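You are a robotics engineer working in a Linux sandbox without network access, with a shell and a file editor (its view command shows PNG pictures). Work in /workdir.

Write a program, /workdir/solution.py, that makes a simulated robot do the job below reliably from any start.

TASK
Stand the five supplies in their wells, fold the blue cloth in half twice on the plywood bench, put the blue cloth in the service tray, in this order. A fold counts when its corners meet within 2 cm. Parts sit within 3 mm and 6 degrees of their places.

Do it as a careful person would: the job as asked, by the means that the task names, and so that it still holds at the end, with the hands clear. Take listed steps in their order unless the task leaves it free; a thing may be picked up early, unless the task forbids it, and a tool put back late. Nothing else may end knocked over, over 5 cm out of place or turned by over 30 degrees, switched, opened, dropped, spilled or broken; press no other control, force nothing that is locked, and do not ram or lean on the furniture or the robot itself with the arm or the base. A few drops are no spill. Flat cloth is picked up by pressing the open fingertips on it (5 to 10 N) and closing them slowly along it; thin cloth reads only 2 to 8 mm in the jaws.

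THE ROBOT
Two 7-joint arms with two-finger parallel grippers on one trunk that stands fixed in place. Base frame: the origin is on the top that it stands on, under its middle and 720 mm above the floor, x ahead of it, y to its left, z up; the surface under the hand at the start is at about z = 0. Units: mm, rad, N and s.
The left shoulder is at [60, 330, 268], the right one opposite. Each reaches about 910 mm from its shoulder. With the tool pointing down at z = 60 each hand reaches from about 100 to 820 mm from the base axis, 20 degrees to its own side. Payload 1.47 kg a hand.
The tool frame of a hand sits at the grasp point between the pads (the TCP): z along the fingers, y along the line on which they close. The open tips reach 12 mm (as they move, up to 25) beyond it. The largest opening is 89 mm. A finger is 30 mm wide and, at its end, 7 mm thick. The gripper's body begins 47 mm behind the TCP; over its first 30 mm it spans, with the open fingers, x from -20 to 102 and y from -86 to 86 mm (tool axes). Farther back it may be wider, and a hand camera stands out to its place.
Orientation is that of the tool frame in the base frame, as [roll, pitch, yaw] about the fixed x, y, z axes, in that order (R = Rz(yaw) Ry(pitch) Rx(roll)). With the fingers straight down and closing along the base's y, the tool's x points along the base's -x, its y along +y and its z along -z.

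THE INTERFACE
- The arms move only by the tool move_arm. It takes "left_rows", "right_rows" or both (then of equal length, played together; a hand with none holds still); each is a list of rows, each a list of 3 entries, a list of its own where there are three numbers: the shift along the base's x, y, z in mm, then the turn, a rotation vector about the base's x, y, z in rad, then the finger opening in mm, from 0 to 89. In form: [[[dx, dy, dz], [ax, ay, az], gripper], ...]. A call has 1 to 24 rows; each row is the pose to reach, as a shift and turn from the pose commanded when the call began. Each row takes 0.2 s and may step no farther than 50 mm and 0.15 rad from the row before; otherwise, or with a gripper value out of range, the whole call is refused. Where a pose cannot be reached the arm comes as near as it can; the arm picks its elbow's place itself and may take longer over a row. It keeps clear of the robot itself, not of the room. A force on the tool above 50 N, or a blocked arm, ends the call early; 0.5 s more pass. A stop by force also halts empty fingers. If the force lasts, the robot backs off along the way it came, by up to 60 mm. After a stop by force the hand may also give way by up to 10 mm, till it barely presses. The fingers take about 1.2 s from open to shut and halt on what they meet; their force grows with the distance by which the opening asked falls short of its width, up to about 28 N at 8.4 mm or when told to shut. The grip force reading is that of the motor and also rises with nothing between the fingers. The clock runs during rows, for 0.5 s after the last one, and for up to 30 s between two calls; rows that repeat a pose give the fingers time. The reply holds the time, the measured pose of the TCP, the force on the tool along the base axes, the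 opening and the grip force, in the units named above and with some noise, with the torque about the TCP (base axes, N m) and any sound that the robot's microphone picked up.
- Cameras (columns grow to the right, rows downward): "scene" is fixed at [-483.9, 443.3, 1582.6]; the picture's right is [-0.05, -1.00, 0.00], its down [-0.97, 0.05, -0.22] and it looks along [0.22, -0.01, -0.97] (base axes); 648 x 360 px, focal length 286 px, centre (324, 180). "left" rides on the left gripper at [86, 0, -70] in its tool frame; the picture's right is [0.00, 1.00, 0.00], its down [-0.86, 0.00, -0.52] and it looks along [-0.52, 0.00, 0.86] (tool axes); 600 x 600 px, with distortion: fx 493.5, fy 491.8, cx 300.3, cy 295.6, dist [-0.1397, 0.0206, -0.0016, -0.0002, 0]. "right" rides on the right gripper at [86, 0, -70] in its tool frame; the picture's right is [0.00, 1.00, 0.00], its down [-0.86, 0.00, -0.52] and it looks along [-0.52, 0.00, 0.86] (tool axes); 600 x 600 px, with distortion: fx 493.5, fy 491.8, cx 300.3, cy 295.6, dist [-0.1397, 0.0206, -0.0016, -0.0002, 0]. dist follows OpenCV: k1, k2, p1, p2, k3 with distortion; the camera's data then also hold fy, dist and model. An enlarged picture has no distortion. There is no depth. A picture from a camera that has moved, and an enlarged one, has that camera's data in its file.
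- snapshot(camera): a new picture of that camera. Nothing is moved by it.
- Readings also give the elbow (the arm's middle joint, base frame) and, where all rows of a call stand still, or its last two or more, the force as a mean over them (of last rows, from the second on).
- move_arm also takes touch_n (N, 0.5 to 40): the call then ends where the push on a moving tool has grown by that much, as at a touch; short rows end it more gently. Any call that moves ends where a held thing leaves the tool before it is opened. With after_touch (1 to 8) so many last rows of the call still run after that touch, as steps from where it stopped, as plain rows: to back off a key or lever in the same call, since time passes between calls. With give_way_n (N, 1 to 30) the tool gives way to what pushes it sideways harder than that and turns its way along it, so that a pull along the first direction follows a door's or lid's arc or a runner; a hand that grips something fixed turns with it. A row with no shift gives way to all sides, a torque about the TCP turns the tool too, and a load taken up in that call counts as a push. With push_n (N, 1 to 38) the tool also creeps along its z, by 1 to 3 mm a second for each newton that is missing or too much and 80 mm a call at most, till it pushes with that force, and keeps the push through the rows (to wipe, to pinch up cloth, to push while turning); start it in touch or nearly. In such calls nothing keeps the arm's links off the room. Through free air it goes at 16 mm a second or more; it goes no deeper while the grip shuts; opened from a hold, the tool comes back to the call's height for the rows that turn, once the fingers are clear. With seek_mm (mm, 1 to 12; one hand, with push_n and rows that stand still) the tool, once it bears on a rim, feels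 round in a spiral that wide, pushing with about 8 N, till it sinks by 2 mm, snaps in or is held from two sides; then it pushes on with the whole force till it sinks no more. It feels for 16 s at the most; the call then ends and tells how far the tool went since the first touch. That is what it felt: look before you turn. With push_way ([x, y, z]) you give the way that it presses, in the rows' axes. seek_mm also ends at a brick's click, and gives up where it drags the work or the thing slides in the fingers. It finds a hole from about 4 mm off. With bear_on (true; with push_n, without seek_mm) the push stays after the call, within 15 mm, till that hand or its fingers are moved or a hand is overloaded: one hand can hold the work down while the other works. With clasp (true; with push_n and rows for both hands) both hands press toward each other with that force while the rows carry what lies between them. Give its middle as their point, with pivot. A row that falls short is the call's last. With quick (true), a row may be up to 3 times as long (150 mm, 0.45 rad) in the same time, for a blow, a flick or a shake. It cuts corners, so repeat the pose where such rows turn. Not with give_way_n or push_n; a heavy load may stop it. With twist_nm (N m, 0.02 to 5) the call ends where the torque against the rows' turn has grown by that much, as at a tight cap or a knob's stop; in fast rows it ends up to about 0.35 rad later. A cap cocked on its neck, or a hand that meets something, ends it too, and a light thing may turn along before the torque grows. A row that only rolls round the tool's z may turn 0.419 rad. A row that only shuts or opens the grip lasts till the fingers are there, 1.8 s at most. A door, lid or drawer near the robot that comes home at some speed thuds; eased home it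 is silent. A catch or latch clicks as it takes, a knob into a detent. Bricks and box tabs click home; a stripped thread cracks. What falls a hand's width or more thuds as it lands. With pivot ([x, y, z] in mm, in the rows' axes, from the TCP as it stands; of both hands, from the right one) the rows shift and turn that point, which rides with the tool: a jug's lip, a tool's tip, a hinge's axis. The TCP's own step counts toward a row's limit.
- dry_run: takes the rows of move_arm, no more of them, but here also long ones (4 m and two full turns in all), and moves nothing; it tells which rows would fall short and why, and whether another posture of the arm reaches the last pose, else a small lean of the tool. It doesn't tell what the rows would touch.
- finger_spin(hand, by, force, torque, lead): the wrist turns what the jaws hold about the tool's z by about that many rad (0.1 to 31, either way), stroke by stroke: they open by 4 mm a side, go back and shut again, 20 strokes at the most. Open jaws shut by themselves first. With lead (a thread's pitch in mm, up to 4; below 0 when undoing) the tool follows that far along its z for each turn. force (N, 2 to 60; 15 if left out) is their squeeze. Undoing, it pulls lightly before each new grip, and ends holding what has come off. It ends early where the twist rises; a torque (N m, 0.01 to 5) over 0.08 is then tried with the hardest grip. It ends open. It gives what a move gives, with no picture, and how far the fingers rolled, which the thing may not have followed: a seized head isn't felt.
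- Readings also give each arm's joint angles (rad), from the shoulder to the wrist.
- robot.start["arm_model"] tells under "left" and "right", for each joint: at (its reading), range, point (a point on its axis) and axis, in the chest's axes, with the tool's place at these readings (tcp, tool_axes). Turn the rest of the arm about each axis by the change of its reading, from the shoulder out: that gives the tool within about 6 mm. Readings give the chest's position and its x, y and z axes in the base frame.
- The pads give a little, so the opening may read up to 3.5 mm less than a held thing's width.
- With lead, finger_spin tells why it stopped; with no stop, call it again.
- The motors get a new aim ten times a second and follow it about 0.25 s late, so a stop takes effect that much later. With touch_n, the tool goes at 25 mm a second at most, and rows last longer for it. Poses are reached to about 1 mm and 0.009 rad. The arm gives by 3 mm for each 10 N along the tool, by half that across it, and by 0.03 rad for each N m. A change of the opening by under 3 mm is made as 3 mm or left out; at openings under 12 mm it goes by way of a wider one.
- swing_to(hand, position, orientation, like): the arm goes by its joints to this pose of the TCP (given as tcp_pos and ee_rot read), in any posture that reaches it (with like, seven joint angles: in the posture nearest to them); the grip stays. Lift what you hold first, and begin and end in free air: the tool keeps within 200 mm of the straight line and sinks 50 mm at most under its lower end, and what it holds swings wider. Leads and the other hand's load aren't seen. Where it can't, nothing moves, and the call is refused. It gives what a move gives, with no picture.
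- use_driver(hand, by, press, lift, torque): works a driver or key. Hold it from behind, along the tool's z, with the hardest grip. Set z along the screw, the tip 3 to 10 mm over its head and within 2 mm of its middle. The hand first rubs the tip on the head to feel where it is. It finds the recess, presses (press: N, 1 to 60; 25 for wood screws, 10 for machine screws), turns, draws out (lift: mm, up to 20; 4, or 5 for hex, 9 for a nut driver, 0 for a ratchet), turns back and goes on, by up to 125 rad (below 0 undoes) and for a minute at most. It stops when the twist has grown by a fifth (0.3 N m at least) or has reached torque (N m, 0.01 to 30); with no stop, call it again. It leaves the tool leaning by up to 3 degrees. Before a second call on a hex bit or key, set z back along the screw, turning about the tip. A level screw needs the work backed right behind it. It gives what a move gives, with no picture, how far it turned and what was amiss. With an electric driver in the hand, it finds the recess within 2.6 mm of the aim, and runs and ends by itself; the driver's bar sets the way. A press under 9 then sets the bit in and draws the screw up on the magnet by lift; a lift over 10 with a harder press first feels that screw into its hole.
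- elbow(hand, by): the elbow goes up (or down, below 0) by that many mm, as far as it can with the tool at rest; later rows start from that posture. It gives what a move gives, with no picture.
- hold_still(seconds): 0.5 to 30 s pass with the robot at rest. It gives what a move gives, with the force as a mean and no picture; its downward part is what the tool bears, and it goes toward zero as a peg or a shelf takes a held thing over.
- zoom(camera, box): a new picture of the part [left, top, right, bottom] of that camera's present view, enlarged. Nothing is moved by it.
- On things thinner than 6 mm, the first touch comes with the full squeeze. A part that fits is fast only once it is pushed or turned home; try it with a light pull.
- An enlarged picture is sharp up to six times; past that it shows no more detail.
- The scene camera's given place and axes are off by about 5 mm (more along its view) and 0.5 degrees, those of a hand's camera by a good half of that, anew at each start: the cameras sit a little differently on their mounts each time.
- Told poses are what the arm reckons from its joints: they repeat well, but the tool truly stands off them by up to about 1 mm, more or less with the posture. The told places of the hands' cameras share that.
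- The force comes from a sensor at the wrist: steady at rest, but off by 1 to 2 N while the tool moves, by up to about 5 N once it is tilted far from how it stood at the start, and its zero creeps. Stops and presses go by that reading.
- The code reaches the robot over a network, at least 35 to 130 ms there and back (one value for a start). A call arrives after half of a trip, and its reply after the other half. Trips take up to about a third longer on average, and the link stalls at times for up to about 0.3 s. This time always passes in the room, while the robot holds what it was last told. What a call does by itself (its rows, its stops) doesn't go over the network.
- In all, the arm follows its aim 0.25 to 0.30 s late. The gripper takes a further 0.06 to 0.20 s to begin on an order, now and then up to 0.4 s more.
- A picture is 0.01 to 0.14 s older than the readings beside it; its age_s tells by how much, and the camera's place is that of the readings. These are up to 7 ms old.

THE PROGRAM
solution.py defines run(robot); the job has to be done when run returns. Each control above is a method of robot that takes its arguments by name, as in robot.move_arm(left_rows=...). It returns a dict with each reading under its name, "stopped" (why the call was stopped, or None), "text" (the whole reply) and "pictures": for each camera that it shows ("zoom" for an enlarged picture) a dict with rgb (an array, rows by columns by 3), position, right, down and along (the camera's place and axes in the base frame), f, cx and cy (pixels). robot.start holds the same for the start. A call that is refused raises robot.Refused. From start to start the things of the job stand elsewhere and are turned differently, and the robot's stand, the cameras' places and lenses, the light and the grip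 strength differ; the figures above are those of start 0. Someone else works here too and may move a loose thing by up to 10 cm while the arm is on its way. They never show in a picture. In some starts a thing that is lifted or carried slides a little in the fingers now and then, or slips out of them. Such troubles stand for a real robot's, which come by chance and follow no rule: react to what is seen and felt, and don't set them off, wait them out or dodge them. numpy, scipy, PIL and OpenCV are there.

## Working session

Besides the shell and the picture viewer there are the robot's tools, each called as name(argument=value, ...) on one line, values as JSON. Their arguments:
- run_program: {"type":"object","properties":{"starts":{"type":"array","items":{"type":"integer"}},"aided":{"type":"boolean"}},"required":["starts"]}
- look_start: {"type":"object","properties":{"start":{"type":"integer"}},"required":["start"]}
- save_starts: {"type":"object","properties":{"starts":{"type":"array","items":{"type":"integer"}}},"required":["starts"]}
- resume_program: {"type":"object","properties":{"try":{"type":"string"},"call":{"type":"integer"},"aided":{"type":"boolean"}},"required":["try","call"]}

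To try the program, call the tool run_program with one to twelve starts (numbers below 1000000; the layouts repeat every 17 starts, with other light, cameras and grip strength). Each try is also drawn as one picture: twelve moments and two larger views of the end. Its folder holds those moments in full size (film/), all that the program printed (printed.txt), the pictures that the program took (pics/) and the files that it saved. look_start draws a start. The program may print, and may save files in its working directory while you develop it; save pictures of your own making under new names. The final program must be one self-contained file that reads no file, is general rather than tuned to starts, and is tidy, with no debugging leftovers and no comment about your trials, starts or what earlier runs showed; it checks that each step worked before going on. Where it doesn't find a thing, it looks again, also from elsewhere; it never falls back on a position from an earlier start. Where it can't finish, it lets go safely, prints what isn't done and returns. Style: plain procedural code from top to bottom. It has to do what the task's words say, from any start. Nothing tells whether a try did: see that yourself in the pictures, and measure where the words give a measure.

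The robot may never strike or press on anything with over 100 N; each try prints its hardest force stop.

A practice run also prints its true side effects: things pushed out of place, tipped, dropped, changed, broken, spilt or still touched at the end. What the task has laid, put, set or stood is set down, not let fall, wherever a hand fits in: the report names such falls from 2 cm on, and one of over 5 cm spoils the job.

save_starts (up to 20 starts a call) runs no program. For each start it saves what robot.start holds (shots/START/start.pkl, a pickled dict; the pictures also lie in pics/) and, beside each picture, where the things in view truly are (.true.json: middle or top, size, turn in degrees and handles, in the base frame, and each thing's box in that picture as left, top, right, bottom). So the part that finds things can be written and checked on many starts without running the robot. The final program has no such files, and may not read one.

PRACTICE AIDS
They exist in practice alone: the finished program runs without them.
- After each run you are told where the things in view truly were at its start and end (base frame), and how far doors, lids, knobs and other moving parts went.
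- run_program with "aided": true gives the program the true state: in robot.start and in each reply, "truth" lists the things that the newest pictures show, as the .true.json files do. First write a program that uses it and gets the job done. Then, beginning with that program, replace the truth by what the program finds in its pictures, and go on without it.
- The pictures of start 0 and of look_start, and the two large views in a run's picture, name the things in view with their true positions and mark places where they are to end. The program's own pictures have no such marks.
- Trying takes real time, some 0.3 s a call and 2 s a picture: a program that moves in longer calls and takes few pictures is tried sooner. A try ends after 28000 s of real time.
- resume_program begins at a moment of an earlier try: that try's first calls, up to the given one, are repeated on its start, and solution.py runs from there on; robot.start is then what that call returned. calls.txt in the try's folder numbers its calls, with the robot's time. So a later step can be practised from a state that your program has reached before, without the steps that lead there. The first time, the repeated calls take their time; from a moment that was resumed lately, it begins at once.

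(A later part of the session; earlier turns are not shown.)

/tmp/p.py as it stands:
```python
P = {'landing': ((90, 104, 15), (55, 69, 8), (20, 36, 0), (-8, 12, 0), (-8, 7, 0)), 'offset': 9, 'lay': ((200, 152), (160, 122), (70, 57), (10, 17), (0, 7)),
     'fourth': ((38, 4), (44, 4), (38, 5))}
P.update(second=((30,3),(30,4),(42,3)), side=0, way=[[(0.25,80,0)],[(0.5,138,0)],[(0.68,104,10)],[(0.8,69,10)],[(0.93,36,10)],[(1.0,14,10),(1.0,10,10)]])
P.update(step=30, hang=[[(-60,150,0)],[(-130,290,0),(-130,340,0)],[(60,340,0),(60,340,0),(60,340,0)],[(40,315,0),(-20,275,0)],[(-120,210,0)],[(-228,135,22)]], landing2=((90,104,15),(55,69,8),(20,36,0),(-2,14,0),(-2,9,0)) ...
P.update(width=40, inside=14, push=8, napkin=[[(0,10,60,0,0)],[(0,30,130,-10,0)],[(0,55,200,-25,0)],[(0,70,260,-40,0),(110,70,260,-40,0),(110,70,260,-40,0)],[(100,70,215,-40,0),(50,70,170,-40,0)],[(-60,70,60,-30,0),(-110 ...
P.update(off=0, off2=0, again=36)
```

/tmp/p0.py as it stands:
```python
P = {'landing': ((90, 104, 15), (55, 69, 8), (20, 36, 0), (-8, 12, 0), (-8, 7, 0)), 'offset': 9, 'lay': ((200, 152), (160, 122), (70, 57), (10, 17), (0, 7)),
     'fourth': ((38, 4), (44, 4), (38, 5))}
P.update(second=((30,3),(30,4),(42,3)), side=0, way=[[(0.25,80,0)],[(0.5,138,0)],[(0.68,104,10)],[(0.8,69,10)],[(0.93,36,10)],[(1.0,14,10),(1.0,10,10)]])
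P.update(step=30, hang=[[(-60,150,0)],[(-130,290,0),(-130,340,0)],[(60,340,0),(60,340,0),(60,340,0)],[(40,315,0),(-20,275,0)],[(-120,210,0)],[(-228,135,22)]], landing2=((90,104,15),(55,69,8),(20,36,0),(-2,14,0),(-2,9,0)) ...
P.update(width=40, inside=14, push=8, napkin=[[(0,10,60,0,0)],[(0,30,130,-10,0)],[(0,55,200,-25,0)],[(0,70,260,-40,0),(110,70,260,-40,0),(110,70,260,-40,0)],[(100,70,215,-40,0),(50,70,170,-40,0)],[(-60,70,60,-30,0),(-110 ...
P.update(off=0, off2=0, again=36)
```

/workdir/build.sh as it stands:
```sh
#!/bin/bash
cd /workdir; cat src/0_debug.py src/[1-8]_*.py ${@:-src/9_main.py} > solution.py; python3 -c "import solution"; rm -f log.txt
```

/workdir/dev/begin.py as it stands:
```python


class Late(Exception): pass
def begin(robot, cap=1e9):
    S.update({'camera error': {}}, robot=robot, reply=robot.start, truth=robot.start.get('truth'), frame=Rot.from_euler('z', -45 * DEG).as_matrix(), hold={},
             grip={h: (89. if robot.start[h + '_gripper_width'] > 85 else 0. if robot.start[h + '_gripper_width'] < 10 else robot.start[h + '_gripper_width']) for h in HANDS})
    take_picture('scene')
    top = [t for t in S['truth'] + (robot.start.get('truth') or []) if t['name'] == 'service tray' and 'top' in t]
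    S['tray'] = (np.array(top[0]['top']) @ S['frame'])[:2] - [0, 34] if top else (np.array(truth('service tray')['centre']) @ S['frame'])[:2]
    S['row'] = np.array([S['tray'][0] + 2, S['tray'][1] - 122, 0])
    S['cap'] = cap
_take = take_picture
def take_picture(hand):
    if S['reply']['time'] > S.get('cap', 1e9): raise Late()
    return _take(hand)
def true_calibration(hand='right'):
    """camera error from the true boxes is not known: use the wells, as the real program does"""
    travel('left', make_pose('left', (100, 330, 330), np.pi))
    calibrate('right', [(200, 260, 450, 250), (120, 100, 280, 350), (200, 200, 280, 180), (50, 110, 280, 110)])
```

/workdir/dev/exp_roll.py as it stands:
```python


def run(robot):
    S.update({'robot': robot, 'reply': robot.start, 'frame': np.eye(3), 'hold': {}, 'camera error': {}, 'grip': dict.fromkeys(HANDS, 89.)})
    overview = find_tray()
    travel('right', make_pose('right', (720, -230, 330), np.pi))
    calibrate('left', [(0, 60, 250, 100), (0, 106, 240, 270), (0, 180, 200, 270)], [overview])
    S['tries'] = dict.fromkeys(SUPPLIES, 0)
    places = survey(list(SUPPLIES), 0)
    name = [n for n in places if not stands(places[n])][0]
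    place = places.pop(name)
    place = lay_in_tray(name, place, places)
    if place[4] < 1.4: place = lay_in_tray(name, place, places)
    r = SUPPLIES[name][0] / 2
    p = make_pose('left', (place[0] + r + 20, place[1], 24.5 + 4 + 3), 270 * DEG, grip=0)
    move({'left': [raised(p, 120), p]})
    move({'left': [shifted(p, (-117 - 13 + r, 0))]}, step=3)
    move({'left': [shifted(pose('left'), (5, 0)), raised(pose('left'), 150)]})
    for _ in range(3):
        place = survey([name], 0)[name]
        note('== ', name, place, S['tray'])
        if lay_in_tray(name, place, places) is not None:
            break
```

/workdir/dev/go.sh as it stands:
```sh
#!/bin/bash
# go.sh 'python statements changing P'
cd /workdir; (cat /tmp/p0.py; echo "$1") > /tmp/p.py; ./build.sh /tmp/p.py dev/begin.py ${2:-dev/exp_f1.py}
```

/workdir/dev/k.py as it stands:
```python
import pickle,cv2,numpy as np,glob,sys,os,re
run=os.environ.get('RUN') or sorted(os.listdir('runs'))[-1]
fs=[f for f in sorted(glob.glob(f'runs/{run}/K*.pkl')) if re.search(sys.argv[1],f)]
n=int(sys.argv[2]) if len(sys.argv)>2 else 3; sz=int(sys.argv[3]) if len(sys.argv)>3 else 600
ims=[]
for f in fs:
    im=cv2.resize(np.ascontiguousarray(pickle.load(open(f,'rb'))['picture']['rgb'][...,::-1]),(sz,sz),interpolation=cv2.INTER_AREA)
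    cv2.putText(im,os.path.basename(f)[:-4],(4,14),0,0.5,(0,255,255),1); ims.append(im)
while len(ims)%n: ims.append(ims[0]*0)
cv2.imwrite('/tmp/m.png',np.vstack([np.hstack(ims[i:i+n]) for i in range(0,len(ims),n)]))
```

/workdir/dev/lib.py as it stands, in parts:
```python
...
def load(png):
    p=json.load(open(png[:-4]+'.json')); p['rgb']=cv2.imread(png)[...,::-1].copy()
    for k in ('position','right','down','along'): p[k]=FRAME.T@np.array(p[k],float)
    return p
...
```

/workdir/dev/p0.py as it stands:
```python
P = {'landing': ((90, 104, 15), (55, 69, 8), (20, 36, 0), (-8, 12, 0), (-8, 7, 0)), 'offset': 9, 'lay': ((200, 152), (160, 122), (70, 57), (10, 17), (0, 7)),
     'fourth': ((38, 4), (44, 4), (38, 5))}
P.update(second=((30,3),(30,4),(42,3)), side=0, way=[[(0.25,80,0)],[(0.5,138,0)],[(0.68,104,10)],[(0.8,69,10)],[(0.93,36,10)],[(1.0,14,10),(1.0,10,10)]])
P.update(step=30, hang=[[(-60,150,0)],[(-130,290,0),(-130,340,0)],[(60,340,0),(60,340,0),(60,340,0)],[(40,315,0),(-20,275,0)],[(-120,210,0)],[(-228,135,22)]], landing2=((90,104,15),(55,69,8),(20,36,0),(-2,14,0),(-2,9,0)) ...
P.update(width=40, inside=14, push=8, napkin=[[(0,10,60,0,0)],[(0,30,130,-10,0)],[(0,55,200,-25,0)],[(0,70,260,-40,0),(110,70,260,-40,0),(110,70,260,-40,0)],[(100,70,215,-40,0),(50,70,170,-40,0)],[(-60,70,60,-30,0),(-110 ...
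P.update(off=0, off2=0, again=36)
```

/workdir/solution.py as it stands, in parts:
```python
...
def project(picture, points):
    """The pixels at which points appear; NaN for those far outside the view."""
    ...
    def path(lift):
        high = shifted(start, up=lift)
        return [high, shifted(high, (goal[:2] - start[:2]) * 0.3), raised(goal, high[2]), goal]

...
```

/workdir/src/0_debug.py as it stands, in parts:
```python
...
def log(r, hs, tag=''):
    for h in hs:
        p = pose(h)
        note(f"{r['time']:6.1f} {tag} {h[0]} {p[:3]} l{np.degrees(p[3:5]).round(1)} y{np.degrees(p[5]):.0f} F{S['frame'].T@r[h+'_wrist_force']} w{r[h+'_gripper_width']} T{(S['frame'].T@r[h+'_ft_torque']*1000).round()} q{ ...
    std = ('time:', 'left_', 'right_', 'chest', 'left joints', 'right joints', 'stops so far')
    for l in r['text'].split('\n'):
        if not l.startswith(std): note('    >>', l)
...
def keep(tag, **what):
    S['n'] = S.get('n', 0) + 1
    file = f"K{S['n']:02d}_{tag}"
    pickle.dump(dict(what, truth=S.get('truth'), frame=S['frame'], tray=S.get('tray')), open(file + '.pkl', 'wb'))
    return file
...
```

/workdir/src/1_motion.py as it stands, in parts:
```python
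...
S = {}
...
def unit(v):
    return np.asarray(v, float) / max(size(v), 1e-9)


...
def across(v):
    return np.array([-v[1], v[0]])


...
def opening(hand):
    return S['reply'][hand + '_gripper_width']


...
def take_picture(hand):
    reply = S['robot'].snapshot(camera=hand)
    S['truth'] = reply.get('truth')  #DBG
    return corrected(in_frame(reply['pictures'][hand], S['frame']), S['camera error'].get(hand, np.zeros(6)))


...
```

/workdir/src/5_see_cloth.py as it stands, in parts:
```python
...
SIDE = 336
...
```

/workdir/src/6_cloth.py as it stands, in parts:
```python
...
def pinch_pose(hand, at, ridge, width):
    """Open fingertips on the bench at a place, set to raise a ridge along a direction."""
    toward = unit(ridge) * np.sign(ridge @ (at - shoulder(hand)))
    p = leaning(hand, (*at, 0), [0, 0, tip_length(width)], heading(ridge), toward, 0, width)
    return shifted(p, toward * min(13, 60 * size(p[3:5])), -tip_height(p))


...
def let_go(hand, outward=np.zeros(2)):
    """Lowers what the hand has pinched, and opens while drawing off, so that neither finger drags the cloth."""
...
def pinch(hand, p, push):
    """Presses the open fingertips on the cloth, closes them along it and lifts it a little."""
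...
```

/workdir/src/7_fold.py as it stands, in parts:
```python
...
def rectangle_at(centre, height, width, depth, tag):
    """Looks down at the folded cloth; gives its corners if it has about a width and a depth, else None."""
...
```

```bash
cd /workdir; python3 dev/errs.py $(ls runs | grep ^091); cat > dev/brief.sh <<'E'
#!/bin/bash
for r in "$@"; do echo $r $(grep -E "note pinched|note span|>>|note spread|note elbow now|refused|note bare" runs/$r/log.txt | sed 's/ *note //; s/pinched //; s/right/R/; s/left/L/; s/ 36 / /; s/^ *>> \(.\{44\}\).*/[\1]/; s/spread? \([0-9]*\) [^ ]* \([^ ]*\) .*/<\1 \2>/; s/span \([0-9]*\) .*/s\1/; s/swing refused \(.\{18\}\).*/REF\1/' | tr '\n' ';'); done
E
chmod +x dev/brief.sh; dev/brief.sh $(ls runs | grep ^091)
```

```text
091   34
    170 strip  L(  3, -6,  1) R( -3, -6,  1)   7  [337 162 341 167.] [5,0,2,1] 56144
    209 square TL(  6,-11,  3) BL(  2, -3,  1) BR( -2,  3,  4) TR( -5,  0, 11) max  17 flat  16  [172 173 169 170.] [0,7,1,1] 28943
    225 ready  TL(  6, -9,  3) BL(  2, -2,  1) BR( -2,  2,  4) TR( -6,  1, 11) max  17 flat  15
    253 tray   TL(  4, -5,  8) BL(  2,  0,  7) BR( -2,  0, 11) TR( -4, -3, 15) max  12 flat   9
091   35
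    213 strip  L(  8, -3, 11) R(-10,-16,  2)  19  [340 167 339 166.] [5,3,2,1] 56930
    256 square TL(  3,-12,  5) BL( -0, -1,  6) BR(  0,  1,  9) TR( -7,-15, 12) max  18 flat  18  [170 177 169 171.] [1,1,5,1] 29462
    272 ready  TL(  4,-11,  5) BL( -0, -1,  6) BR(  0,  1,  9) TR( -8,-14, 11) max  17 flat  17
    299 tray   TL(  6, -3, 10) BL(  1,  1, 17) BR( -1, -1, 18) TR( -5,-15, 16) max  17 flat  17
091   36
    192 strip  L( 27, -7, 23) R(  4, -5,  1)  36  [341 158 341 164.] [7,1,0,1] 55505
    234 square TL( 42,-38,  1) BL( 23,-13,  2) BR(-23, 13,  2) TR( 30,-30,  9) max  84 flat  84  [165 222 172 179.] [9,38,2,7] 3182
091   37
    291 strip  L(  6,  2, 10) R( -2, -6,  5)  12  [340 159 340 166.] [8,2,1,2] 56095
    329 square TL(  7,-14,  6) BL( -0, -3,  3) BR(  0,  3,  5) TR(  4, -9, 14) max  18 flat  18  [175 180 169 171.] [2,10,1,1] 2958
091   39
    213 strip  L( 16,-14, 23) R( -7,  0,  4)  31  [337 164 339 158.] [1,5,2,2] 55670
    256 square TL(  2, -6,  1) BL(  2, -2,  2) BR( -2,  2,  9) TR( 14,-14,  8) max  23 flat  23  [178 177 171 173.] [6,14,1,2] 3002
    274 ready  TL(  3, -6,  1) BL(  2, -3,  2) BR( -2,  3,  9) TR( 14,-14,  8) max  23 flat  23
    302 tray   TL(  5, -1,  5) BL(  3, -1,  7) BR( -3,  1, 15) TR( 14,-11, 14) max  21 flat  21
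091   44
091   45
    194 strip  L(  3, -9,  3) R(  1, -5,  2)  10  [337 167 343 161.] [4,3,1,0] 56370
    237 square TL(  2, -5,  1) BL(  2, -0,  7) BR( -2,  0,  6) TR( 10,-10,  2) max  17 flat  16  [170 177 170 172.] [4,7,2,2] 29792
    253 ready  TL(  3, -3,  1) BL(  2, -1,  7) BR( -2,  1,  6) TR( 11,-10,  2) max  18 flat  17
    281 tray   TL(  4,  0,  5) BL(  2,  0, 11) BR( -2, -0, 11) TR(  8, -8, 14) max  13 flat  13
091   46
    194 strip  L(  9,  2, 14) R(  1, -5,  3)  17  [341 165 340 163.] [6,3,1,1] 56470
    233 square TL( 44,-33,  1) BL( 21,-10,  2) BR(-21, 10,  1) TR( 46,-37,  1) max  81 flat  81  [171 223 171 175.] [10,41,3,6] 311
091   47
    199 strip  L(  7, -4,  3) R( -3, -8,  5)  10  [333 165 338 159.] [0,1,2,1] 55670
    241 square TL( 39,-45,  1) BL( 27,-17,  2) BR(-27, 17,  4) TR(  7,-21,  4) max  90 flat  90  [185 229 166 177.] [4,60,1,14] 302
091   48
    175 strip  L( 20, -2, 12) R( -2, -6,  3)  23  [336 161 340 166.] [1,2,1,1] 56328
    217 square TL( 11,-18,  1) BL( -3, -1,  1) BR(  3,  1,  6) TR( 16,-22, 12) max  30 flat  28  [187 167 175 179.] [15,4,3,9] 3041
    232 ready  TL( 10,-20,  1) BL( -2, -1,  1) BR(  2,  1,  6) TR( 15,-24, 13) max  31 flat  29
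    258 tray   TL( 16, -1, 28) BL(  1,  1, 34) BR( -1, -1, 37) TR( 18, -3, 27) max  22 flat  19
091   49
    203 strip  L(  5,-12,  5) R( -9,  0,  2)  14  [335 166 340 164.] [1,1,2,0] 56300
    246 square TL(  2, -8,  1) BL(  2, -3,  1) BR( -2,  3,  6) TR( 13,-16,  6) max  24 flat  24  [174 179 169 171.] [5,11,3,2] 2993
    262 ready  TL(  3, -9,  1) BL(  2, -3,  1) BR( -2,  3,  6) TR( 14,-17,  6) max  25 flat  25
    289 tray   TL(  3, -4,  5) BL(  2, -2,  6) BR( -2,  2, 11) TR( 14,-14, 12) max  23 flat  23
091   50
    295 strip  L( 15, -6,  2) R( -1,-13,  2)  16  [338 164 338 161.] [4,1,2,0] 56020
091_start34 <169 0.21>;[stopped in row 7 (R hand): the held thing L ];R 36.0 6.0;L 36.0 2.4;s318;<198 0.41>;R 36.0 2.4;s270;<334 0.89>;<334 0.94>;bare L 0.0 2.8;bare R 0.0 2.8;R 40.0 4.0;
091_start35 <161 0.21>;R 36.0 3.1;L 36.0 8.0;s386;<422 0.45>;R 36.0 4.5;R 24.0 3.5;R 21.0 2.8;s274;<334 0.89>;<334 0.95>;bare L 0.0 2.8;bare R 0.0 2.1;R 40.0 4.9;
091_start36 <191 0.18>;R 36.0 3.5;L 36.0 2.0;s316;<371 0.45>;R 36.0 1.5;s264;<332 0.93>;<332 0.95>;<332 0.95>;bare L 0.0 2.9;bare R 0.0 2.4;R 40.0 2.9;
091_start37 <209 0.2>;R 36.0 3.6;L 36.0 2.3;s331;<385 0.39>;R 36.0 1.6;<177 0.22>;R 36.0 2.9;L 36.0 3.1;s245;<200 0.42>;R 36.0 2.9;s263;<333 0.88>;<333 0.93>;bare L 0.0 2.9;bare R 0.0 2.9;R 40.0 3.9;
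091_start39 <265 0.22>;R 36.0 3.9;L 36.0 2.9;s363;<420 0.45>;R 36.0 2.1;s257;<332 0.89>;<331 0.94>;<334 0.95>;bare L 0.0 2.3;bare R 0.0 2.1;R 40.0 5.2;
091_start44 <173 0.25>;R 36.0 3.1;L 36.0 2.7;s350;<313 0.44>;R 36.0 4.4;R 24.0 4.4;R 21.0 4.4;R 21.0 3.6;R 21.0 3.6;s267;<261 0.45>;R 36.0 4.0;R 24.0 3.6;R 21.0 3.6;R 21.0 4.0;R 21.0 4.0;s265;<268 0.44>;R 36.0 4.4;
091_start45 <164 0.2>;R 36.0 3.6;L 36.0 3.2;s351;<336 0.43>;R 36.0 1.4;R 36.0 2.2;s273;<334 0.87>;<333 0.9>;bare L 0.0 2.5;bare R 0.0 2.9;R 40.0 5.0;
091_start46 <128 0.22>;R 36.0 3.1;L 36.0 1.6;s363;<438 0.49>;R 36.0 0.9;R 36.0 1.9;s268;<334 0.86>;<334 0.92>;bare L 0.0 1.9;bare R 0.0 2.5;R 40.0 2.8;
091_start47 <157 0.22>;R 36.0 3.3;L 36.0 2.6;s363;<400 0.38>;R 36.0 2.3;s264;<331 0.89>;<331 0.92>;<332 0.92>;bare L 0.0 2.6;bare R 0.0 2.6;R 40.0 2.3;
091_start48 <193 0.22>;R 36.0 3.6;L 36.0 3.2;s363;<309 0.47>;R 36.0 2.4;s272;<332 0.89>;<332 0.91>;bare L 0.0 2.8;bare R 0.0 3.2;R 40.0 3.6;
091_start49 <203 0.19>;R 36.0 4.0;L 36.0 1.3;L 36.0 2.9;s359;<327 0.46>;R 36.0 2.4;s271;<333 0.88>;<333 0.93>;bare L 0.0 2.9;bare R 0.0 2.9;R 40.0 5.1;
091_start50 <198 0.2>;R 36.0 3.2;L 36.0 2.8;s371;<419 0.42>;R 36.0 1.6;[stopped in row 15 (R hand): the held thing L];<189 0.17>;R 36.0 2.8;L 36.0 2.0;s319;<392 0.34>;R 36.0 1.6;s254;<331 0.93>;<331 0.94>;bare L 0.0 2.8;bare R 0.0 2.4;R 40.0 4.0;
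```

```bash
cd /workdir; cat dev/exp_iron.py; grep -l "def iron\|'iron" runs/*/solution.py | head; ls -la --time-style=full-iso dev/exp_iron.py dev/exp_roll.py dev/exp_m1.py dev/exp_n1.py | cut -c30-; cat dev/exp_m1.py | head -60
```

```text
def shot(tag):
    keep_marked(tag, take_picture('right'), [[0, 0, 0]]); true_corners(tag)

def run(robot):
    begin(robot)
    S['edge'] = S['tray'][1] + 248
    S['hold']['left'] = np.array([-12, 0, 22])
    let_go(['left'], -V); park_left()
    outline = look_at_cloth(S['tray'] + [365, 55], 590, 'flat')
    corners = corners_of(outline, -U); note('   note corners', corners.round().tolist())
    b, a = corners[:2]
    inward = unit(corners.mean(0) - a)
    view = camera_pose('right', np.array([*(a + [110, 40]), 130]), [*a, 5], np.pi)
    travel('right', view); shot('before')
    for wait, stop in ((1, 13), (12, 13), (1, 4)):
        at = lambda d, z: make_pose('right', (*(a + inward * d), z + 24.5), heading(inward) + np.pi / 2 * 0, (0, 0), 0)
        at = lambda d, z: make_pose('right', (*(a + inward * d), z + 24.5), heading(across(inward)) + np.pi, (0, 0), 0)
        travel('right', at(60, 70))
        move({'right': [at(60, 5), at(stop, 4.5)]}, step=10)
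        move({'right': [shifted(pose('right'), 0.03 * k * U) for k in range(7)]}, push_n=8, push_way=[0, 0, -1], bear_on=True)
        S['reply'] = robot.hold_still(seconds=wait); log(S['reply'], ['right']); shot('pressed')
        move({'right': [shifted(pose('right'), up=60)]})
        travel('right', shifted(view, grip=60)); shot('after')
 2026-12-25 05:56:51.311679310 +0000 dev/exp_iron.py
 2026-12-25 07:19:27.085464464 +0000 dev/exp_m1.py
 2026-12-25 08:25:03.559982210 +0000 dev/exp_n1.py
 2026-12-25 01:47:02.030089861 +0000 dev/exp_roll.py

def side_look(tag, target, z=60):
    travel('left', camera_pose('left', np.array([target[0] - 170, target[1] + 190, 230]), [*target, z], -45 * DEG))
    keep(tag, picture=take_picture('left')); true_corners(tag)

def fold_middle(corners):
    middle, along = corners.mean(0), unit(corners[0] - corners[1] + corners[3] - corners[2])
    width = P['width']
    p = pinch_pose('right', middle + along * P['offset'] + across(along) * P['side'], -across(along), width)
    travel('right', shifted(p, up=110))
    press_down({'right': p}, P['push'])
    press({'right': [shifted(pose('right'), grip=w) for w in closing(width)]}, P['push'])
    note_hold('right')
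    side_look('pinched', middle, 10)
    p = pose('right')
    move({'right': [shifted(p, up=50)]}, step=25)
    keep('lift', picture=take_picture('left')); true_corners('lift')
    move({'right': [shifted(p, up=185), shifted(p, along * 70, 185)]}, step=25)
    move({'right': [pose('right')] * 4})
    keep('hang', picture=take_picture('left')); true_corners('hang')
    park_left()
    move({'right': [shifted(p, along * a, z) for a, z in P['lay']]}, step=16)
    keep('laid', picture=take_picture('right')); true_corners('laid')
    S['edge grips'] = {'right': None}
    open_out(along)
    return rectangle_at(middle - along * 50, 330, SIDE / 2, SIDE / 2, 'square')

def run(robot):
    begin(robot)
    S['edge'] = S['tray'][1] + 248
    S['work'] = np.array([max(S['tray'][0], 345), min(S['edge'], 368)])
    corners = rectangle_at(np.array([S['work'][0] + 323, S['edge'] - 150]), 420, SIDE, SIDE / 2, 'strip')
    corners = fold_middle(corners)
    side_look('side', corners.mean(0), 10)
```

```bash
cd /workdir; python3 - <<'E'
import pickle,cv2,numpy as np,glob,os,sys
sys.path.insert(0,'.')
import solution as s
ims=[]
for run in sorted(glob.glob('runs/091*')):
    for f in glob.glob(run+'/K*near.pkl'):
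        d=pickle.load(open(f,'rb')); im=np.ascontiguousarray(d['picture']['rgb'][...,::-1])
        t=[t for t in d['truth'] if t['name']=='blue cloth' and 'centre' in t][0]
        C=np.array(t['own_corners'])@d['frame']
        for q in s.project(d['picture'],C): cv2.circle(im,tuple(map(int,q)),2,(0,255,255),-1)
        im=im[80:520,100:540].copy()
        cv2.putText(im,run[9:],(4,14),0,0.5,(0,255,255),1); ims.append(im)
while len(ims)%4: ims.append(ims[0]*0)
cv2.imwrite('/tmp/m.png',np.vstack([np.hstack(ims[i:i+4]) for i in range(0,len(ims),4)]))
E
```

```text
(no output)
```

View /tmp/m.png

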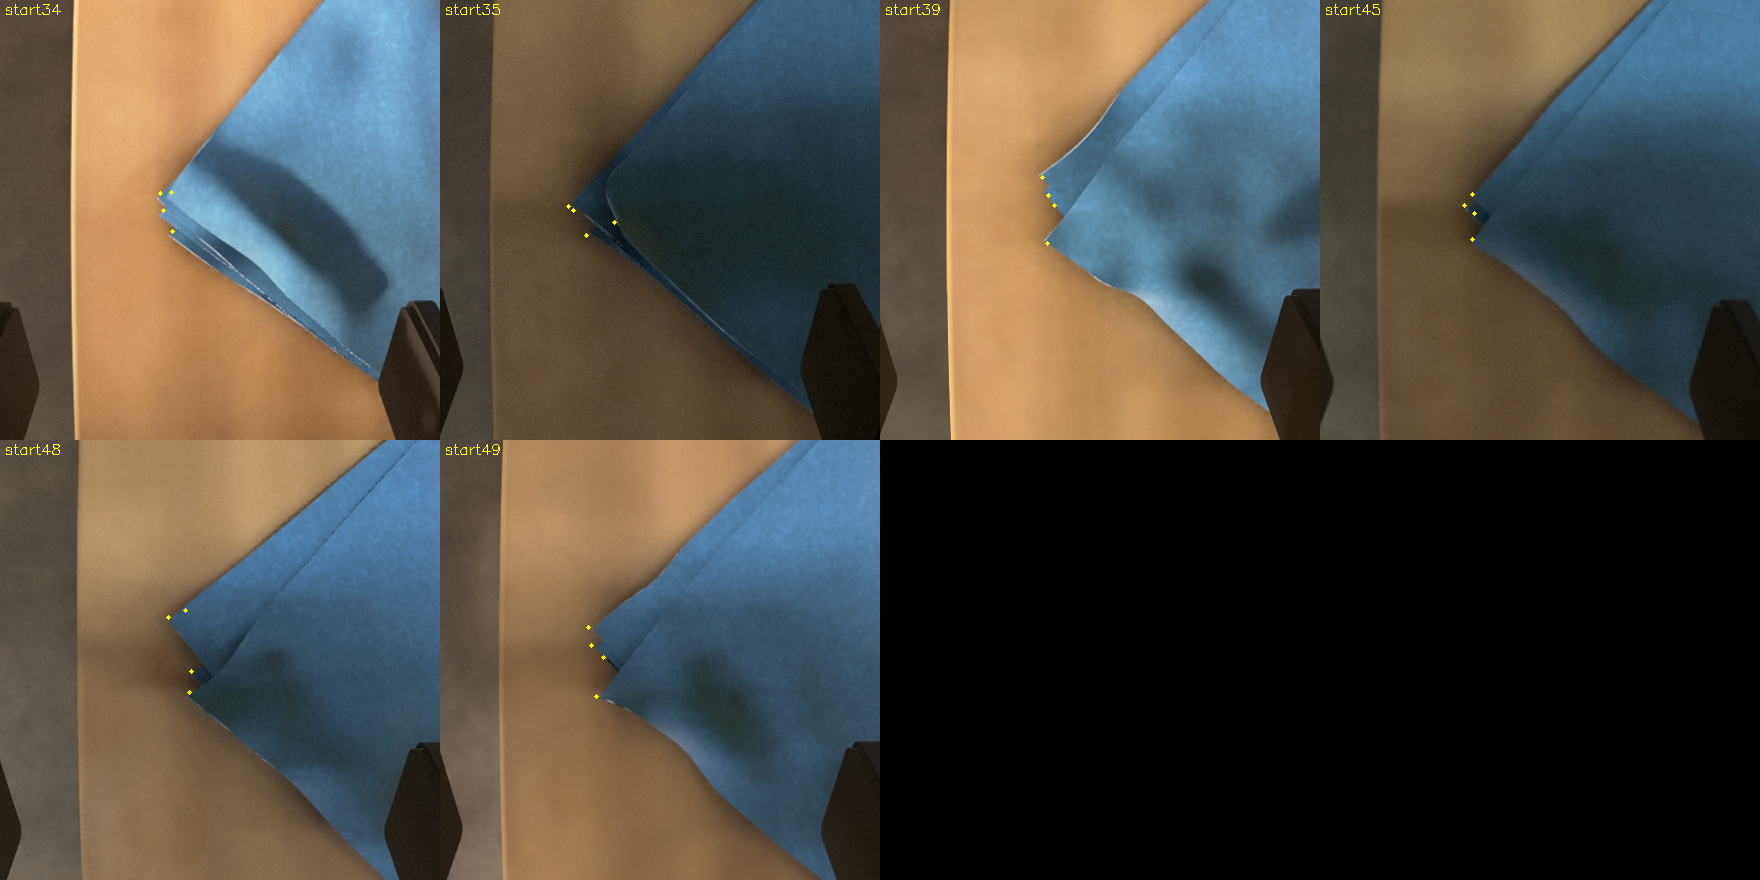

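```bash
cd /workdir; sed -n '88,100p' runs/091_start47/calls.txt | cut -c1-160; grep -A12 "note sides strip" runs/091_start47/log.txt | cut -c1-150; grep -A7 "note sides strip" runs/091_start45/log.txt | cut -c1-150; cat dev/exp_f2.py; for r in 34 35 36 37 39 45 46 47 48 49; do grep -B3 "pinched right 40" runs/091_start$r/log.txt | sed 's/ q\[.*//' | tr '\n' ' ' | sed 's/  */ /g' | cut -c1-260; echo; done
```

```text
88 193.3 s move_arm
89 195.7 s swing_to
90 197.6 s swing_to
91 199.0 s move_arm
92 199.1 s snapshot
93 202.6 s swing_to
94 203.9 s move_arm
95 205.6 s move_arm
96 208.0 s move_arm
97 216.9 s move_arm
98 217.9 s move_arm
99 221.6 s move_arm
100 221.7 s snapshot
   note sides strip [333. 165. 338. 159.] [0, 1, 2, 1] 55670
 202.6 swing r [668.1 145.6 134.8] l[-0.1 -0. ] y271 F[0.1 0.1 0.3] w88.4 T[  0. -14.   0.] q[0.5, 0.3, -0.6, 2.0, 0.2, 0.9, -1.0]
 203.9  r [667.9 145.5 134.7] l[-0.1 -0. ] y271 F[0.1 0.  0.2] w39.9 T[0. 0. 0.] q[0.5, 0.3, -0.6, 2.0, 0.2, 0.9, -1.0]
 205.6  r [667.  145.3  30.8] l[-0.1 -0. ] y271 F[-0.3 -0.   0.7] w39.9 T[  0. -71.   0.] q[0.4, 0.5, -0.5, 2.0, 0.4, 0.7, -1.1]
 208.0  r [668.6 146.4  25.6] l[0.1 0.3] y271 F[-1.1 -0.6  7.5] w40.3 T[ 7. 35.  0.] q[0.4, 0.5, -0.5, 2.0, 0.4, 0.7, -1.2]
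 216.9  r [669.8 146.9  26.4] l[0.3 0.3] y271 F[-1.3 -0.5  8.7] w2.3 T[7. 7. 0.] q[0.4, 0.5, -0.5, 2.0, 0.4, 0.7, -1.1]
 217.9  r [668.3 145.2  35.3] l[0.1 0. ] y271 F[0.  0.  0.2] w2.3 T[  0. -14.   0.] q[0.4, 0.5, -0.5, 2.0, 0.4, 0.7, -1.1]
   note pinched right 40.0 2.3
 221.6  r [665.2 225.1 279.9] l[  7.7 -26.5] y268 F[-0.2  0.4  0.3] w2.3 T[  7. -49.   0.] q[0.5, 0.7, -0.6, 1.0, -0.0, 1.7, -0.8]
   CLOTH way 222 [[701, 227, 52], [619, 243, 55], [627, 244, 42], [679, 209, 36]] [84, 16, 62, 32, 76, 71] 0.12 268.0
 226.9  r [577.5 403.7  67.5] l[34.8 -2.6] y355 F[ 0.1 -0.1 -0.4] w2.3 T[ 28. -42.  10.] q[0.7, 0.8, -0.4, 1.5, -0.5, 0.8, -1.4]
   CLOTH way 227 [[581, 416, -167], [562, 344, -152], [593, 363, -178], [624, 426, -176]] [76, 44, 70, 45, 55, 105] 0.12 56.0
 230.8  r [589.6 117.5  29.6] l[-0.3 -0.1] y315 F[-0.3  0.4  1.6] w2.3 T[-21. -35.  10.] q[0.3, 0.3, -0.3, 2.4, 0.2, 0.5, -1.7]
   note sides strip [337. 167. 343. 161.] [4, 3, 1, 0] 56370
 197.3 swing r [660.4 146.  134.7] l[-0.  -0.1] y269 F[-0.1  0.4  0. ] w88.9 T[-57. -28.   0.] q[-0.6, 0.3, 0.6, 2.0, -0.2, 0.9, -0.7]
 198.7  r [660.6 145.4 134.8] l[-0.  -0.1] y269 F[-0.1  0.4  0. ] w40.0 T[-64.  -7.  10.] q[-0.6, 0.3, 0.6, 2.0, -0.2, 0.9, -0.7]
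 200.3  r [659.6 146.1  31. ] l[0.2 0.1] y269 F[-0.3  0.4  0.1] w40.0 T[-49. -35.  10.] q[-0.5, 0.5, 0.5, 2.1, -0.4, 0.7, -0.6]
 202.8  r [661.1 147.3  25.9] l[0.2 0.3] y269 F[-2.1 -0.4  9.4] w40.3 T[-57.  99.  10.] q[-0.5, 0.5, 0.5, 2.1, -0.4, 0.6, -0.6]
 212.6  r [662.3 146.9  26.7] l[0.2 0.5] y269 F[-0.8 -0.5  8.7] w5.0 T[-71. -28.  10.] q[-0.5, 0.5, 0.5, 2.1, -0.4, 0.6, -0.6]
 213.7  r [660.4 145.   36. ] l[-0.1  0.3] y269 F[-0.1  0.2  0. ] w5.0 T[-28. -14.   0.] q[-0.5, 0.5, 0.5, 2.1, -0.4, 0.7, -0.6]
   note pinched right 40.0 5.0

def run(robot):
    begin(robot)
    S['edge'] = S['tray'][1] + 248
    S['work'] = np.array([max(S['tray'][0], 345), min(S['edge'], 368)])
    corners = rectangle_at(np.array([S['work'][0] + 323, S['edge'] - 150]), 420, SIDE, SIDE / 2, 'strip')
    S['diagonal'] = V
    corners = square_at(fold_second(corners), 'square')
    if corners is not None: print(stow(corners))
 179.2 r [696.7 156.6 26.2] l[ 0.2 -0.2] y270 F[-1.2 -1.3 8.2] w40.0 T[-7. 92. 10.] 184.8 r [697.8 157.2 26.7] l[0.5 0.1] y270 F[0.4 0.6 7.3] w4.0 T[28. 42. 20.] 185.8 r [696.3 155.2 35.6] l[-0.1 -0.2] y270 F[-0. 0.1 -0.1] w4.0 T[-14. 14. -20.] note pinched ri

 222.4 r [655.1 141.9 26. ] l[-0.1 -0. ] y272 F[-0.8 -0. 7.4] w39.9 T[14. 71. 0.] 232.2 r [656.8 142. 26.8] l[0.1 0.3] y272 F[-0.6 0.4 6.9] w4.9 T[14. 42. 10.] 233.2 r [655.5 141. 36.3] l[-0.2 0.1] y272 F[0.5 0.5 0. ] w4.9 T[-49. 49. 10.] note pinched right 40

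 201.1 r [671.9 144.7 26. ] l[0.2 0.2] y270 F[-1.7 -0.8 9. ] w40.5 T[71. 85. 10.] 210.1 r [673.2 144.8 27.1] l[0.3 0.1] y270 F[-0.3 -1.1 8.8] w3.3 T[85. 42. 0.] 211.1 r [670.8 143.3 36. ] l[ 0. -0.2] y270 F[ 0.4 -0.4 0.1] w2.9 T[49. 35. 0.] note pinched right 

 299.9 r [695.7 150.9 26.2] l[0.3 0.1] y272 F[ 0.2 -1.2 6.5] w40.0 T[ 85. 184. 10.] 305.5 r [696.8 151.5 26.8] l[0.6 0.5] y272 F[ 0.3 -0.1 8.7] w3.9 T[ 71. 127. 10.] 306.5 r [694.4 149.5 35. ] l[0.3 0.1] y272 F[ 0.7 -0.4 -0.2] w3.9 T[ 57. 113. 0.] note pinched

 222.2 r [670.1 148.7 26.1] l[0.2 0.2] y268 F[-0.9 -1.2 7.9] w39.5 T[-57. 113. 30.] 232.1 r [671. 148.7 27.1] l[0.1 0.3] y268 F[-0.6 0.4 6.7] w5.2 T[-28. -28. 0.] 233.2 r [669.5 147.8 36.1] l[-0.1 0.1] y268 F[-0.4 0.3 0.1] w5.2 T[-42. 14. 0.] note pinched righ

 202.8 r [661.1 147.3 25.9] l[0.2 0.3] y269 F[-2.1 -0.4 9.4] w40.3 T[-57. 99. 10.] 212.6 r [662.3 146.9 26.7] l[0.2 0.5] y269 F[-0.8 -0.5 8.7] w5.0 T[-71. -28. 10.] 213.7 r [660.4 145. 36. ] l[-0.1 0.3] y269 F[-0.1 0.2 0. ] w5.0 T[-28. -14. 0.] note pinched ri

 201.9 r [693. 151.5 25.7] l[0.1 0.1] y269 F[-1.4 -1.1 8.4] w40.0 T[-7. 64. 10.] 210.3 r [693.3 152.7 26.5] l[0.2 0.2] y269 F[-1.3 -0.1 7.8] w3.1 T[ 78. -21. 0.] 211.3 r [692.6 150.3 34.8] l[-0.2 -0.1] y269 F[-0.1 0.2 -0.3] w2.8 T[ -7. -21. -10.] note pinched 

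 208.0 r [668.6 146.4 25.6] l[0.1 0.3] y271 F[-1.1 -0.6 7.5] w40.3 T[ 7. 35. 0.] 216.9 r [669.8 146.9 26.4] l[0.3 0.3] y271 F[-1.3 -0.5 8.7] w2.3 T[7. 7. 0.] 217.9 r [668.3 145.2 35.3] l[0.1 0. ] y271 F[0. 0. 0.2] w2.3 T[ 0. -14. 0.] note pinched right 40.0 2.

 183.9 r [675. 145.2 26.3] l[-0.1 0.2] y272 F[-0.8 -0.4 7.3] w40.0 T[42. 42. 0.] 193.6 r [676.2 145.5 26.8] l[-0.2 0.3] y272 F[-1.6 -0.4 8.6] w3.6 T[-28. 14. 0.] 194.6 r [673.8 144.6 36.1] l[-0.4 0.1] y272 F[0.3 0.1 0.1] w3.6 T[-35. 35. 0.] note pinched right 

 212.2 r [667.2 190.1 25.9] l[0.2 0.2] y270 F[-0.6 -1.4 6.7] w40.0 T[99. 42. 10.] 221.8 r [668.4 190.9 26.5] l[0.4 0.6] y270 F[-0.1 -1.1 8.8] w5.1 T[113. -28. 0.] 222.9 r [666.7 189.4 34.8] l[0.1 0.3] y270 F[ 0.1 -0.7 -0.5] w5.1 T[106. -7. -20.] note pinched r
```

```bash
cd /workdir; cat > dev/exp_q1.py <<'E'

def run(robot):
    begin(robot)
    S['edge'] = S['tray'][1] + 248
    S['work'] = np.array([max(S['tray'][0], 345), min(S['edge'], 368)])
    corners = rectangle_at(np.array([S['work'][0] + 323, S['edge'] - 150]), 420, SIDE, SIDE / 2, 'strip')
    a, b = corners[2:]
    along = unit(b - a); ahead = across(along)
    if ahead[1] < 0: ahead = -ahead
    for off in (0, 62, -62, 124, -124):
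        t = S['reply']['time']
        pinch('right', pinch_pose('right', (a + b) / 2 + along * off + ahead * P['inside'], -ahead, P['width']), P['push'])
        print(off, opening('right'), round(S['reply']['time'] - t, 1))
        keep('pinch', picture=take_picture('right'))
        let_go('right')
E
dev/go.sh "P.update(inside=26, width=42, push=8)" dev/exp_q1.py
```

```text
(no output)
```

resume_program(try="091_start47", call=92, aided=true)

```text
start 47: the program ran to its end; ended at 304 s after 44 calls; force stops 0; side effects: none; picture: runs/092_start47/film.png
truly, at the start (base frame, mm): contact spray can middle [101.0, 124.0, 62.0], turned 129.0 degrees; flux bottle middle [318.0, 120.0, 16.0], turned 134.0 degrees; solder tube middle [179.0, -13.0, 47.0], turned -146.0 degrees; paste jar middle [223.0, 130.0, 36.0], turned 120.0 degrees; blue cloth middle [591.0, -548.0, 19.0], its own corners [[650.0, -647.0, 12.0], [660.0, -549.0, 1.0], [571.0, -490.0, 1.0], [484.0, -640.0, 1.0]], 23% lying open; plywood bench top [99.0, -184.0, 0.0], turned 135.0 degrees; service tray top [335.0, -117.0, 4.0], turned 135.0 degrees; service tray middle [311.0, -141.0, 15.0], turned 135.0 degrees; supplies mat middle [160.0, 68.0, 6.0], turned 134.0 degrees
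truly, at the end (base frame, mm): contact spray can middle [101.0, 124.0, 62.0], turned 129.0 degrees; flux bottle middle [318.0, 120.0, 16.0], turned 134.0 degrees; solder tube middle [179.0, -13.0, 47.0], turned -146.0 degrees; paste jar middle [223.0, 130.0, 36.0], turned 120.0 degrees; blue cloth middle [613.0, -328.0, 4.0], its own corners [[783.0, -390.0, 3.0], [540.0, -168.0, 5.0], [540.0, -161.0, 1.0], [780.0, -396.0, 1.0]], 47% lying open; plywood bench top [99.0, -184.0, 0.0], turned 135.0 degrees; service tray top [335.0, -117.0, 4.0], turned 135.0 degrees; service tray middle [311.0, -141.0, 15.0], turned 135.0 degrees; supplies mat middle [160.0, 68.0, 6.0], turned 134.0 degrees
0 4.3 15.8
62 4.3 17.8
-62 4.3 17.0
124 2.3 17.0
-124 2.6 18.5
```

```bash
cd /workdir; python3 dev/k.py pinch 5 380; cp /tmp/m.png /tmp/m1.png; dev/go.sh "P.update(inside=5, width=42, push=8)" dev/exp_q1.py
```

```text
(no output)
```

resume_program(try="091_start47", call=92, aided=true)

```text
start 47: the program ran to its end; ended at 300 s after 44 calls; force stops 0; side effects: none; picture: runs/093_start47/film.png
truly, at the start (base frame, mm): contact spray can middle [101.0, 124.0, 62.0], turned 129.0 degrees; flux bottle middle [318.0, 120.0, 16.0], turned 134.0 degrees; solder tube middle [179.0, -13.0, 47.0], turned -146.0 degrees; paste jar middle [223.0, 130.0, 36.0], turned 120.0 degrees; blue cloth middle [591.0, -548.0, 19.0], its own corners [[650.0, -647.0, 12.0], [660.0, -549.0, 1.0], [571.0, -490.0, 1.0], [484.0, -640.0, 1.0]], 23% lying open; plywood bench top [99.0, -184.0, 0.0], turned 135.0 degrees; service tray top [335.0, -117.0, 4.0], turned 135.0 degrees; service tray middle [311.0, -141.0, 15.0], turned 135.0 degrees; supplies mat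 middle [160.0, 68.0, 6.0], turned 134.0 degrees
truly, at the end (base frame, mm): contact spray can middle [101.0, 124.0, 62.0], turned 129.0 degrees; flux bottle middle [318.0, 120.0, 16.0], turned 134.0 degrees; solder tube middle [179.0, -13.0, 47.0], turned -146.0 degrees; glue tube middle [150.0, 64.0, 42.0], turned -146.0 degrees; paste jar middle [223.0, 130.0, 36.0], turned 120.0 degrees; blue cloth middle [612.0, -338.0, 3.0], its own corners [[783.0, -401.0, 6.0], [546.0, -173.0, 5.0], [545.0, -166.0, 1.0], [786.0, -400.0, 2.0]], 49% lying open; plywood bench top [99.0, -184.0, 0.0], turned 135.0 degrees; service tray top [335.0, -117.0, 4.0], turned 135.0 degrees; service tray middle [311.0, -141.0, 15.0], turned 135.0 degrees; supplies mat middle [160.0, 68.0, 6.0], turned 134.0 degrees
0 3.3 19.3
62 2.6 17.8
-62 4.3 13.8
124 3.3 13.2
-124 2.6 17.5
```

```bash
cd /workdir; python3 dev/k.py pinch 5 380; python3 -c "
import cv2,numpy as np
cv2.imwrite('/tmp/m.png',np.vstack([cv2.imread('/tmp/m1.png'),cv2.imread('/tmp/m.png')]))"
```

```text
(no output)
```

View /tmp/m.png

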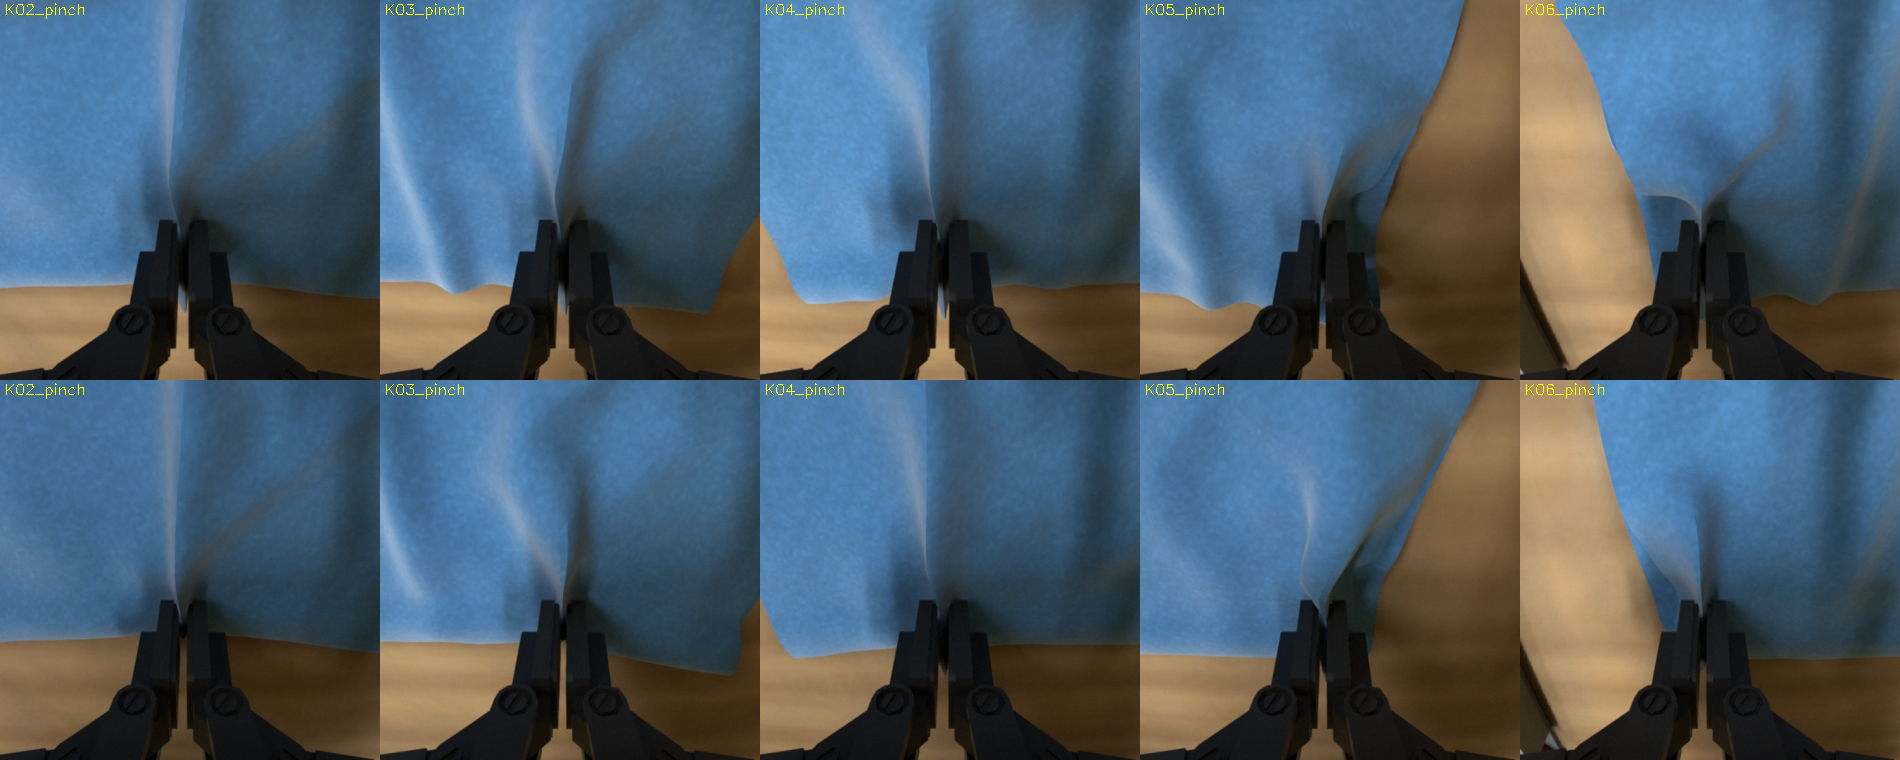

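```bash
cd /workdir; for r in 091_start44 091_start35 071_start10 071_start1 075_start10; do echo $r; grep -E "CLOTH wide|pinched" runs/$r/log.txt | sed 's/, /,/g' | cut -c1-120 | head -8; done; cat dev/exp_p1.py; python3 - <<'E'
import pickle,cv2,numpy as np,glob,os,sys
sys.path.insert(0,'.')
import solution as s
ims=[]
for run in ('091_start44','091_start35','071_start10','071_start1'):
    for f in sorted(glob.glob('runs/'+run+'/K*wide.pkl'))[:2]:
        d=pickle.load(open(f,'rb')); im=np.ascontiguousarray(d['picture']['rgb'][...,::-1])
        t=[t for t in d['truth'] if t['name']=='blue cloth' and 'centre' in t][0]
        C=np.array(t['own_corners'])@d['frame']
        for q in s.project(d['picture'],C): cv2.circle(im,tuple(map(int,q)),2,(0,255,255),-1)
        im=im[60:510,100:550].copy()
        cv2.putText(im,run[4:]+f[-13:-4],(4,14),0,0.5,(0,255,255),1); ims.append(im)
while len(ims)%4: ims.append(ims[0]*0)
cv2.imwrite('/tmp/m.png',np.vstack([np.hstack(ims[i:i+4]) for i in range(0,len(ims),4)]))
E
```

```text
091_start44
   note pinched right 36.0 3.1
   note pinched left 36.0 2.7
   CLOTH wide 98 [[673,74,1],[555,322,5],[662,74,1],[925,197,1]] [275,270,290,280,11,390] 0.45 34.0
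   note pinched right 36.0 4.4
   note pinched right 24.0 4.4
   note pinched right 21.0 4.4
   note pinched right 21.0 3.6
   note pinched right 21.0 3.6
091_start35
   note pinched right 36.0 3.1
   note pinched left 36.0 8.0
   CLOTH wide 92 [[619,66,4],[482,349,20],[624,66,4],[904,218,8]] [315,318,318,322,5,442] 0.47 28.0
   note pinched right 36.0 4.5
   note pinched right 24.0 3.5
   note pinched right 21.0 2.8
   CLOTH wide 165 [[494,327,1],[530,54,30],[842,23,6],[829,349,6]] [277,315,326,335,462,421] 0.91 30.0
   note pinched right 40.0 4.9
071_start10
   note pinched right 2.7
   note pinched left 6.8
   CLOTH wide 90 [[665,80,1],[552,323,10],[661,66,1],[926,196,1]] [268,280,295,285,15,395] 0.46 34.0
   note pinched right 4.2
   note pinched right 4.9
   note pinched right 4.2
   note pinched right 4.6
   CLOTH wide 178 [[845,29,10],[588,48,1],[861,13,18],[879,284,1]] [258,276,272,257,24,374] 0.42 31.0
071_start1
   note pinched right 3.2
   note pinched left 2.8
   CLOTH wide 106 [[605,79,1],[499,333,1],[620,93,4],[880,198,27]] [275,269,281,300,20,405] 0.46 41.0
   note pinched right 3.6
   note pinched right 4.1
   note pinched right 4.1
   note pinched right 4.1
   CLOTH wide 203 [[756,28,8],[487,43,3],[748,42,16],[755,322,27]] [269,261,280,295,19,388] 0.43 30.0
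075_start10
   CLOTH wide 91 [[665,80,1],[552,323,10],[661,66,1],[926,196,1]] [268,280,295,285,15,395] 0.46 34.0
   CLOTH wide 115 [[663,81,2],[552,323,9],[659,62,6],[925,192,1]] [267,282,296,284,19,395] 0.46 32.0
   CLOTH wide 141 [[655,83,1],[552,324,9],[652,59,9],[923,189,1]] [263,283,300,288,25,395] 0.47 32.0
   CLOTH wide 171 [[653,78,7],[552,323,7],[645,55,13],[912,168,1]] [264,284,290,275,25,392] 0.47 31.0
   CLOTH wide 199 [[643,76,7],[552,323,7],[634,53,13],[904,155,1]] [263,282,289,273,26,390] 0.47 32.0
   CLOTH wide 230 [[634,75,7],[552,323,7],[626,49,15],[899,146,1]] [261,284,289,275,28,389] 0.46 32.0
   CLOTH wide 256 [[631,71,3],[553,322,7],[624,48,3],[899,147,1]] [263,283,293,278,25,388] 0.48 32.0
   CLOTH wide 279 [[629,72,4],[553,322,8],[614,47,3],[899,147,1]] [262,282,302,280,29,388] 0.48 32.0

def run(robot):
    begin(robot)
    S['edge'] = S['tray'][1] + 248
    note_hold('left')
    outline = view_of_bench('wide')
    place, inward, _ = next_tip(outline)
    for depth, width, push, turn in P['tests']:
        p = pinch_pose('right', place + inward * depth, way(heading(inward) + turn * DEG), width)
        move({'right': [shifted(pose('right'), grip=width)]})
        travel('right', shifted(p, up=60))
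        move({'right': [shifted(p, up=25), shifted(p, up=6)]}, step=30)
        press({'right': [pose('right')] * (9 if push > 4 else 14)}, push)
        z = pose('right')[2] - p[2]
        press({'right': [shifted(pose('right'), grip=w) for w in closing(width)]}, push)
        p = pose('right')
        move({'right': [shifted(p, up=14), shifted(p, up=45)]})
        keep('p', picture=take_picture('right'))
        note('   note test', depth, width, push, turn, 'z', round(z, 1), 'w', opening('right')); true_corners('lifted')
        move({'right': [shifted(p, -inward * 6, up=3)]})
        let_go('right')
        outline = view_of_bench('wide')
        place, inward, _ = next_tip(outline)
```

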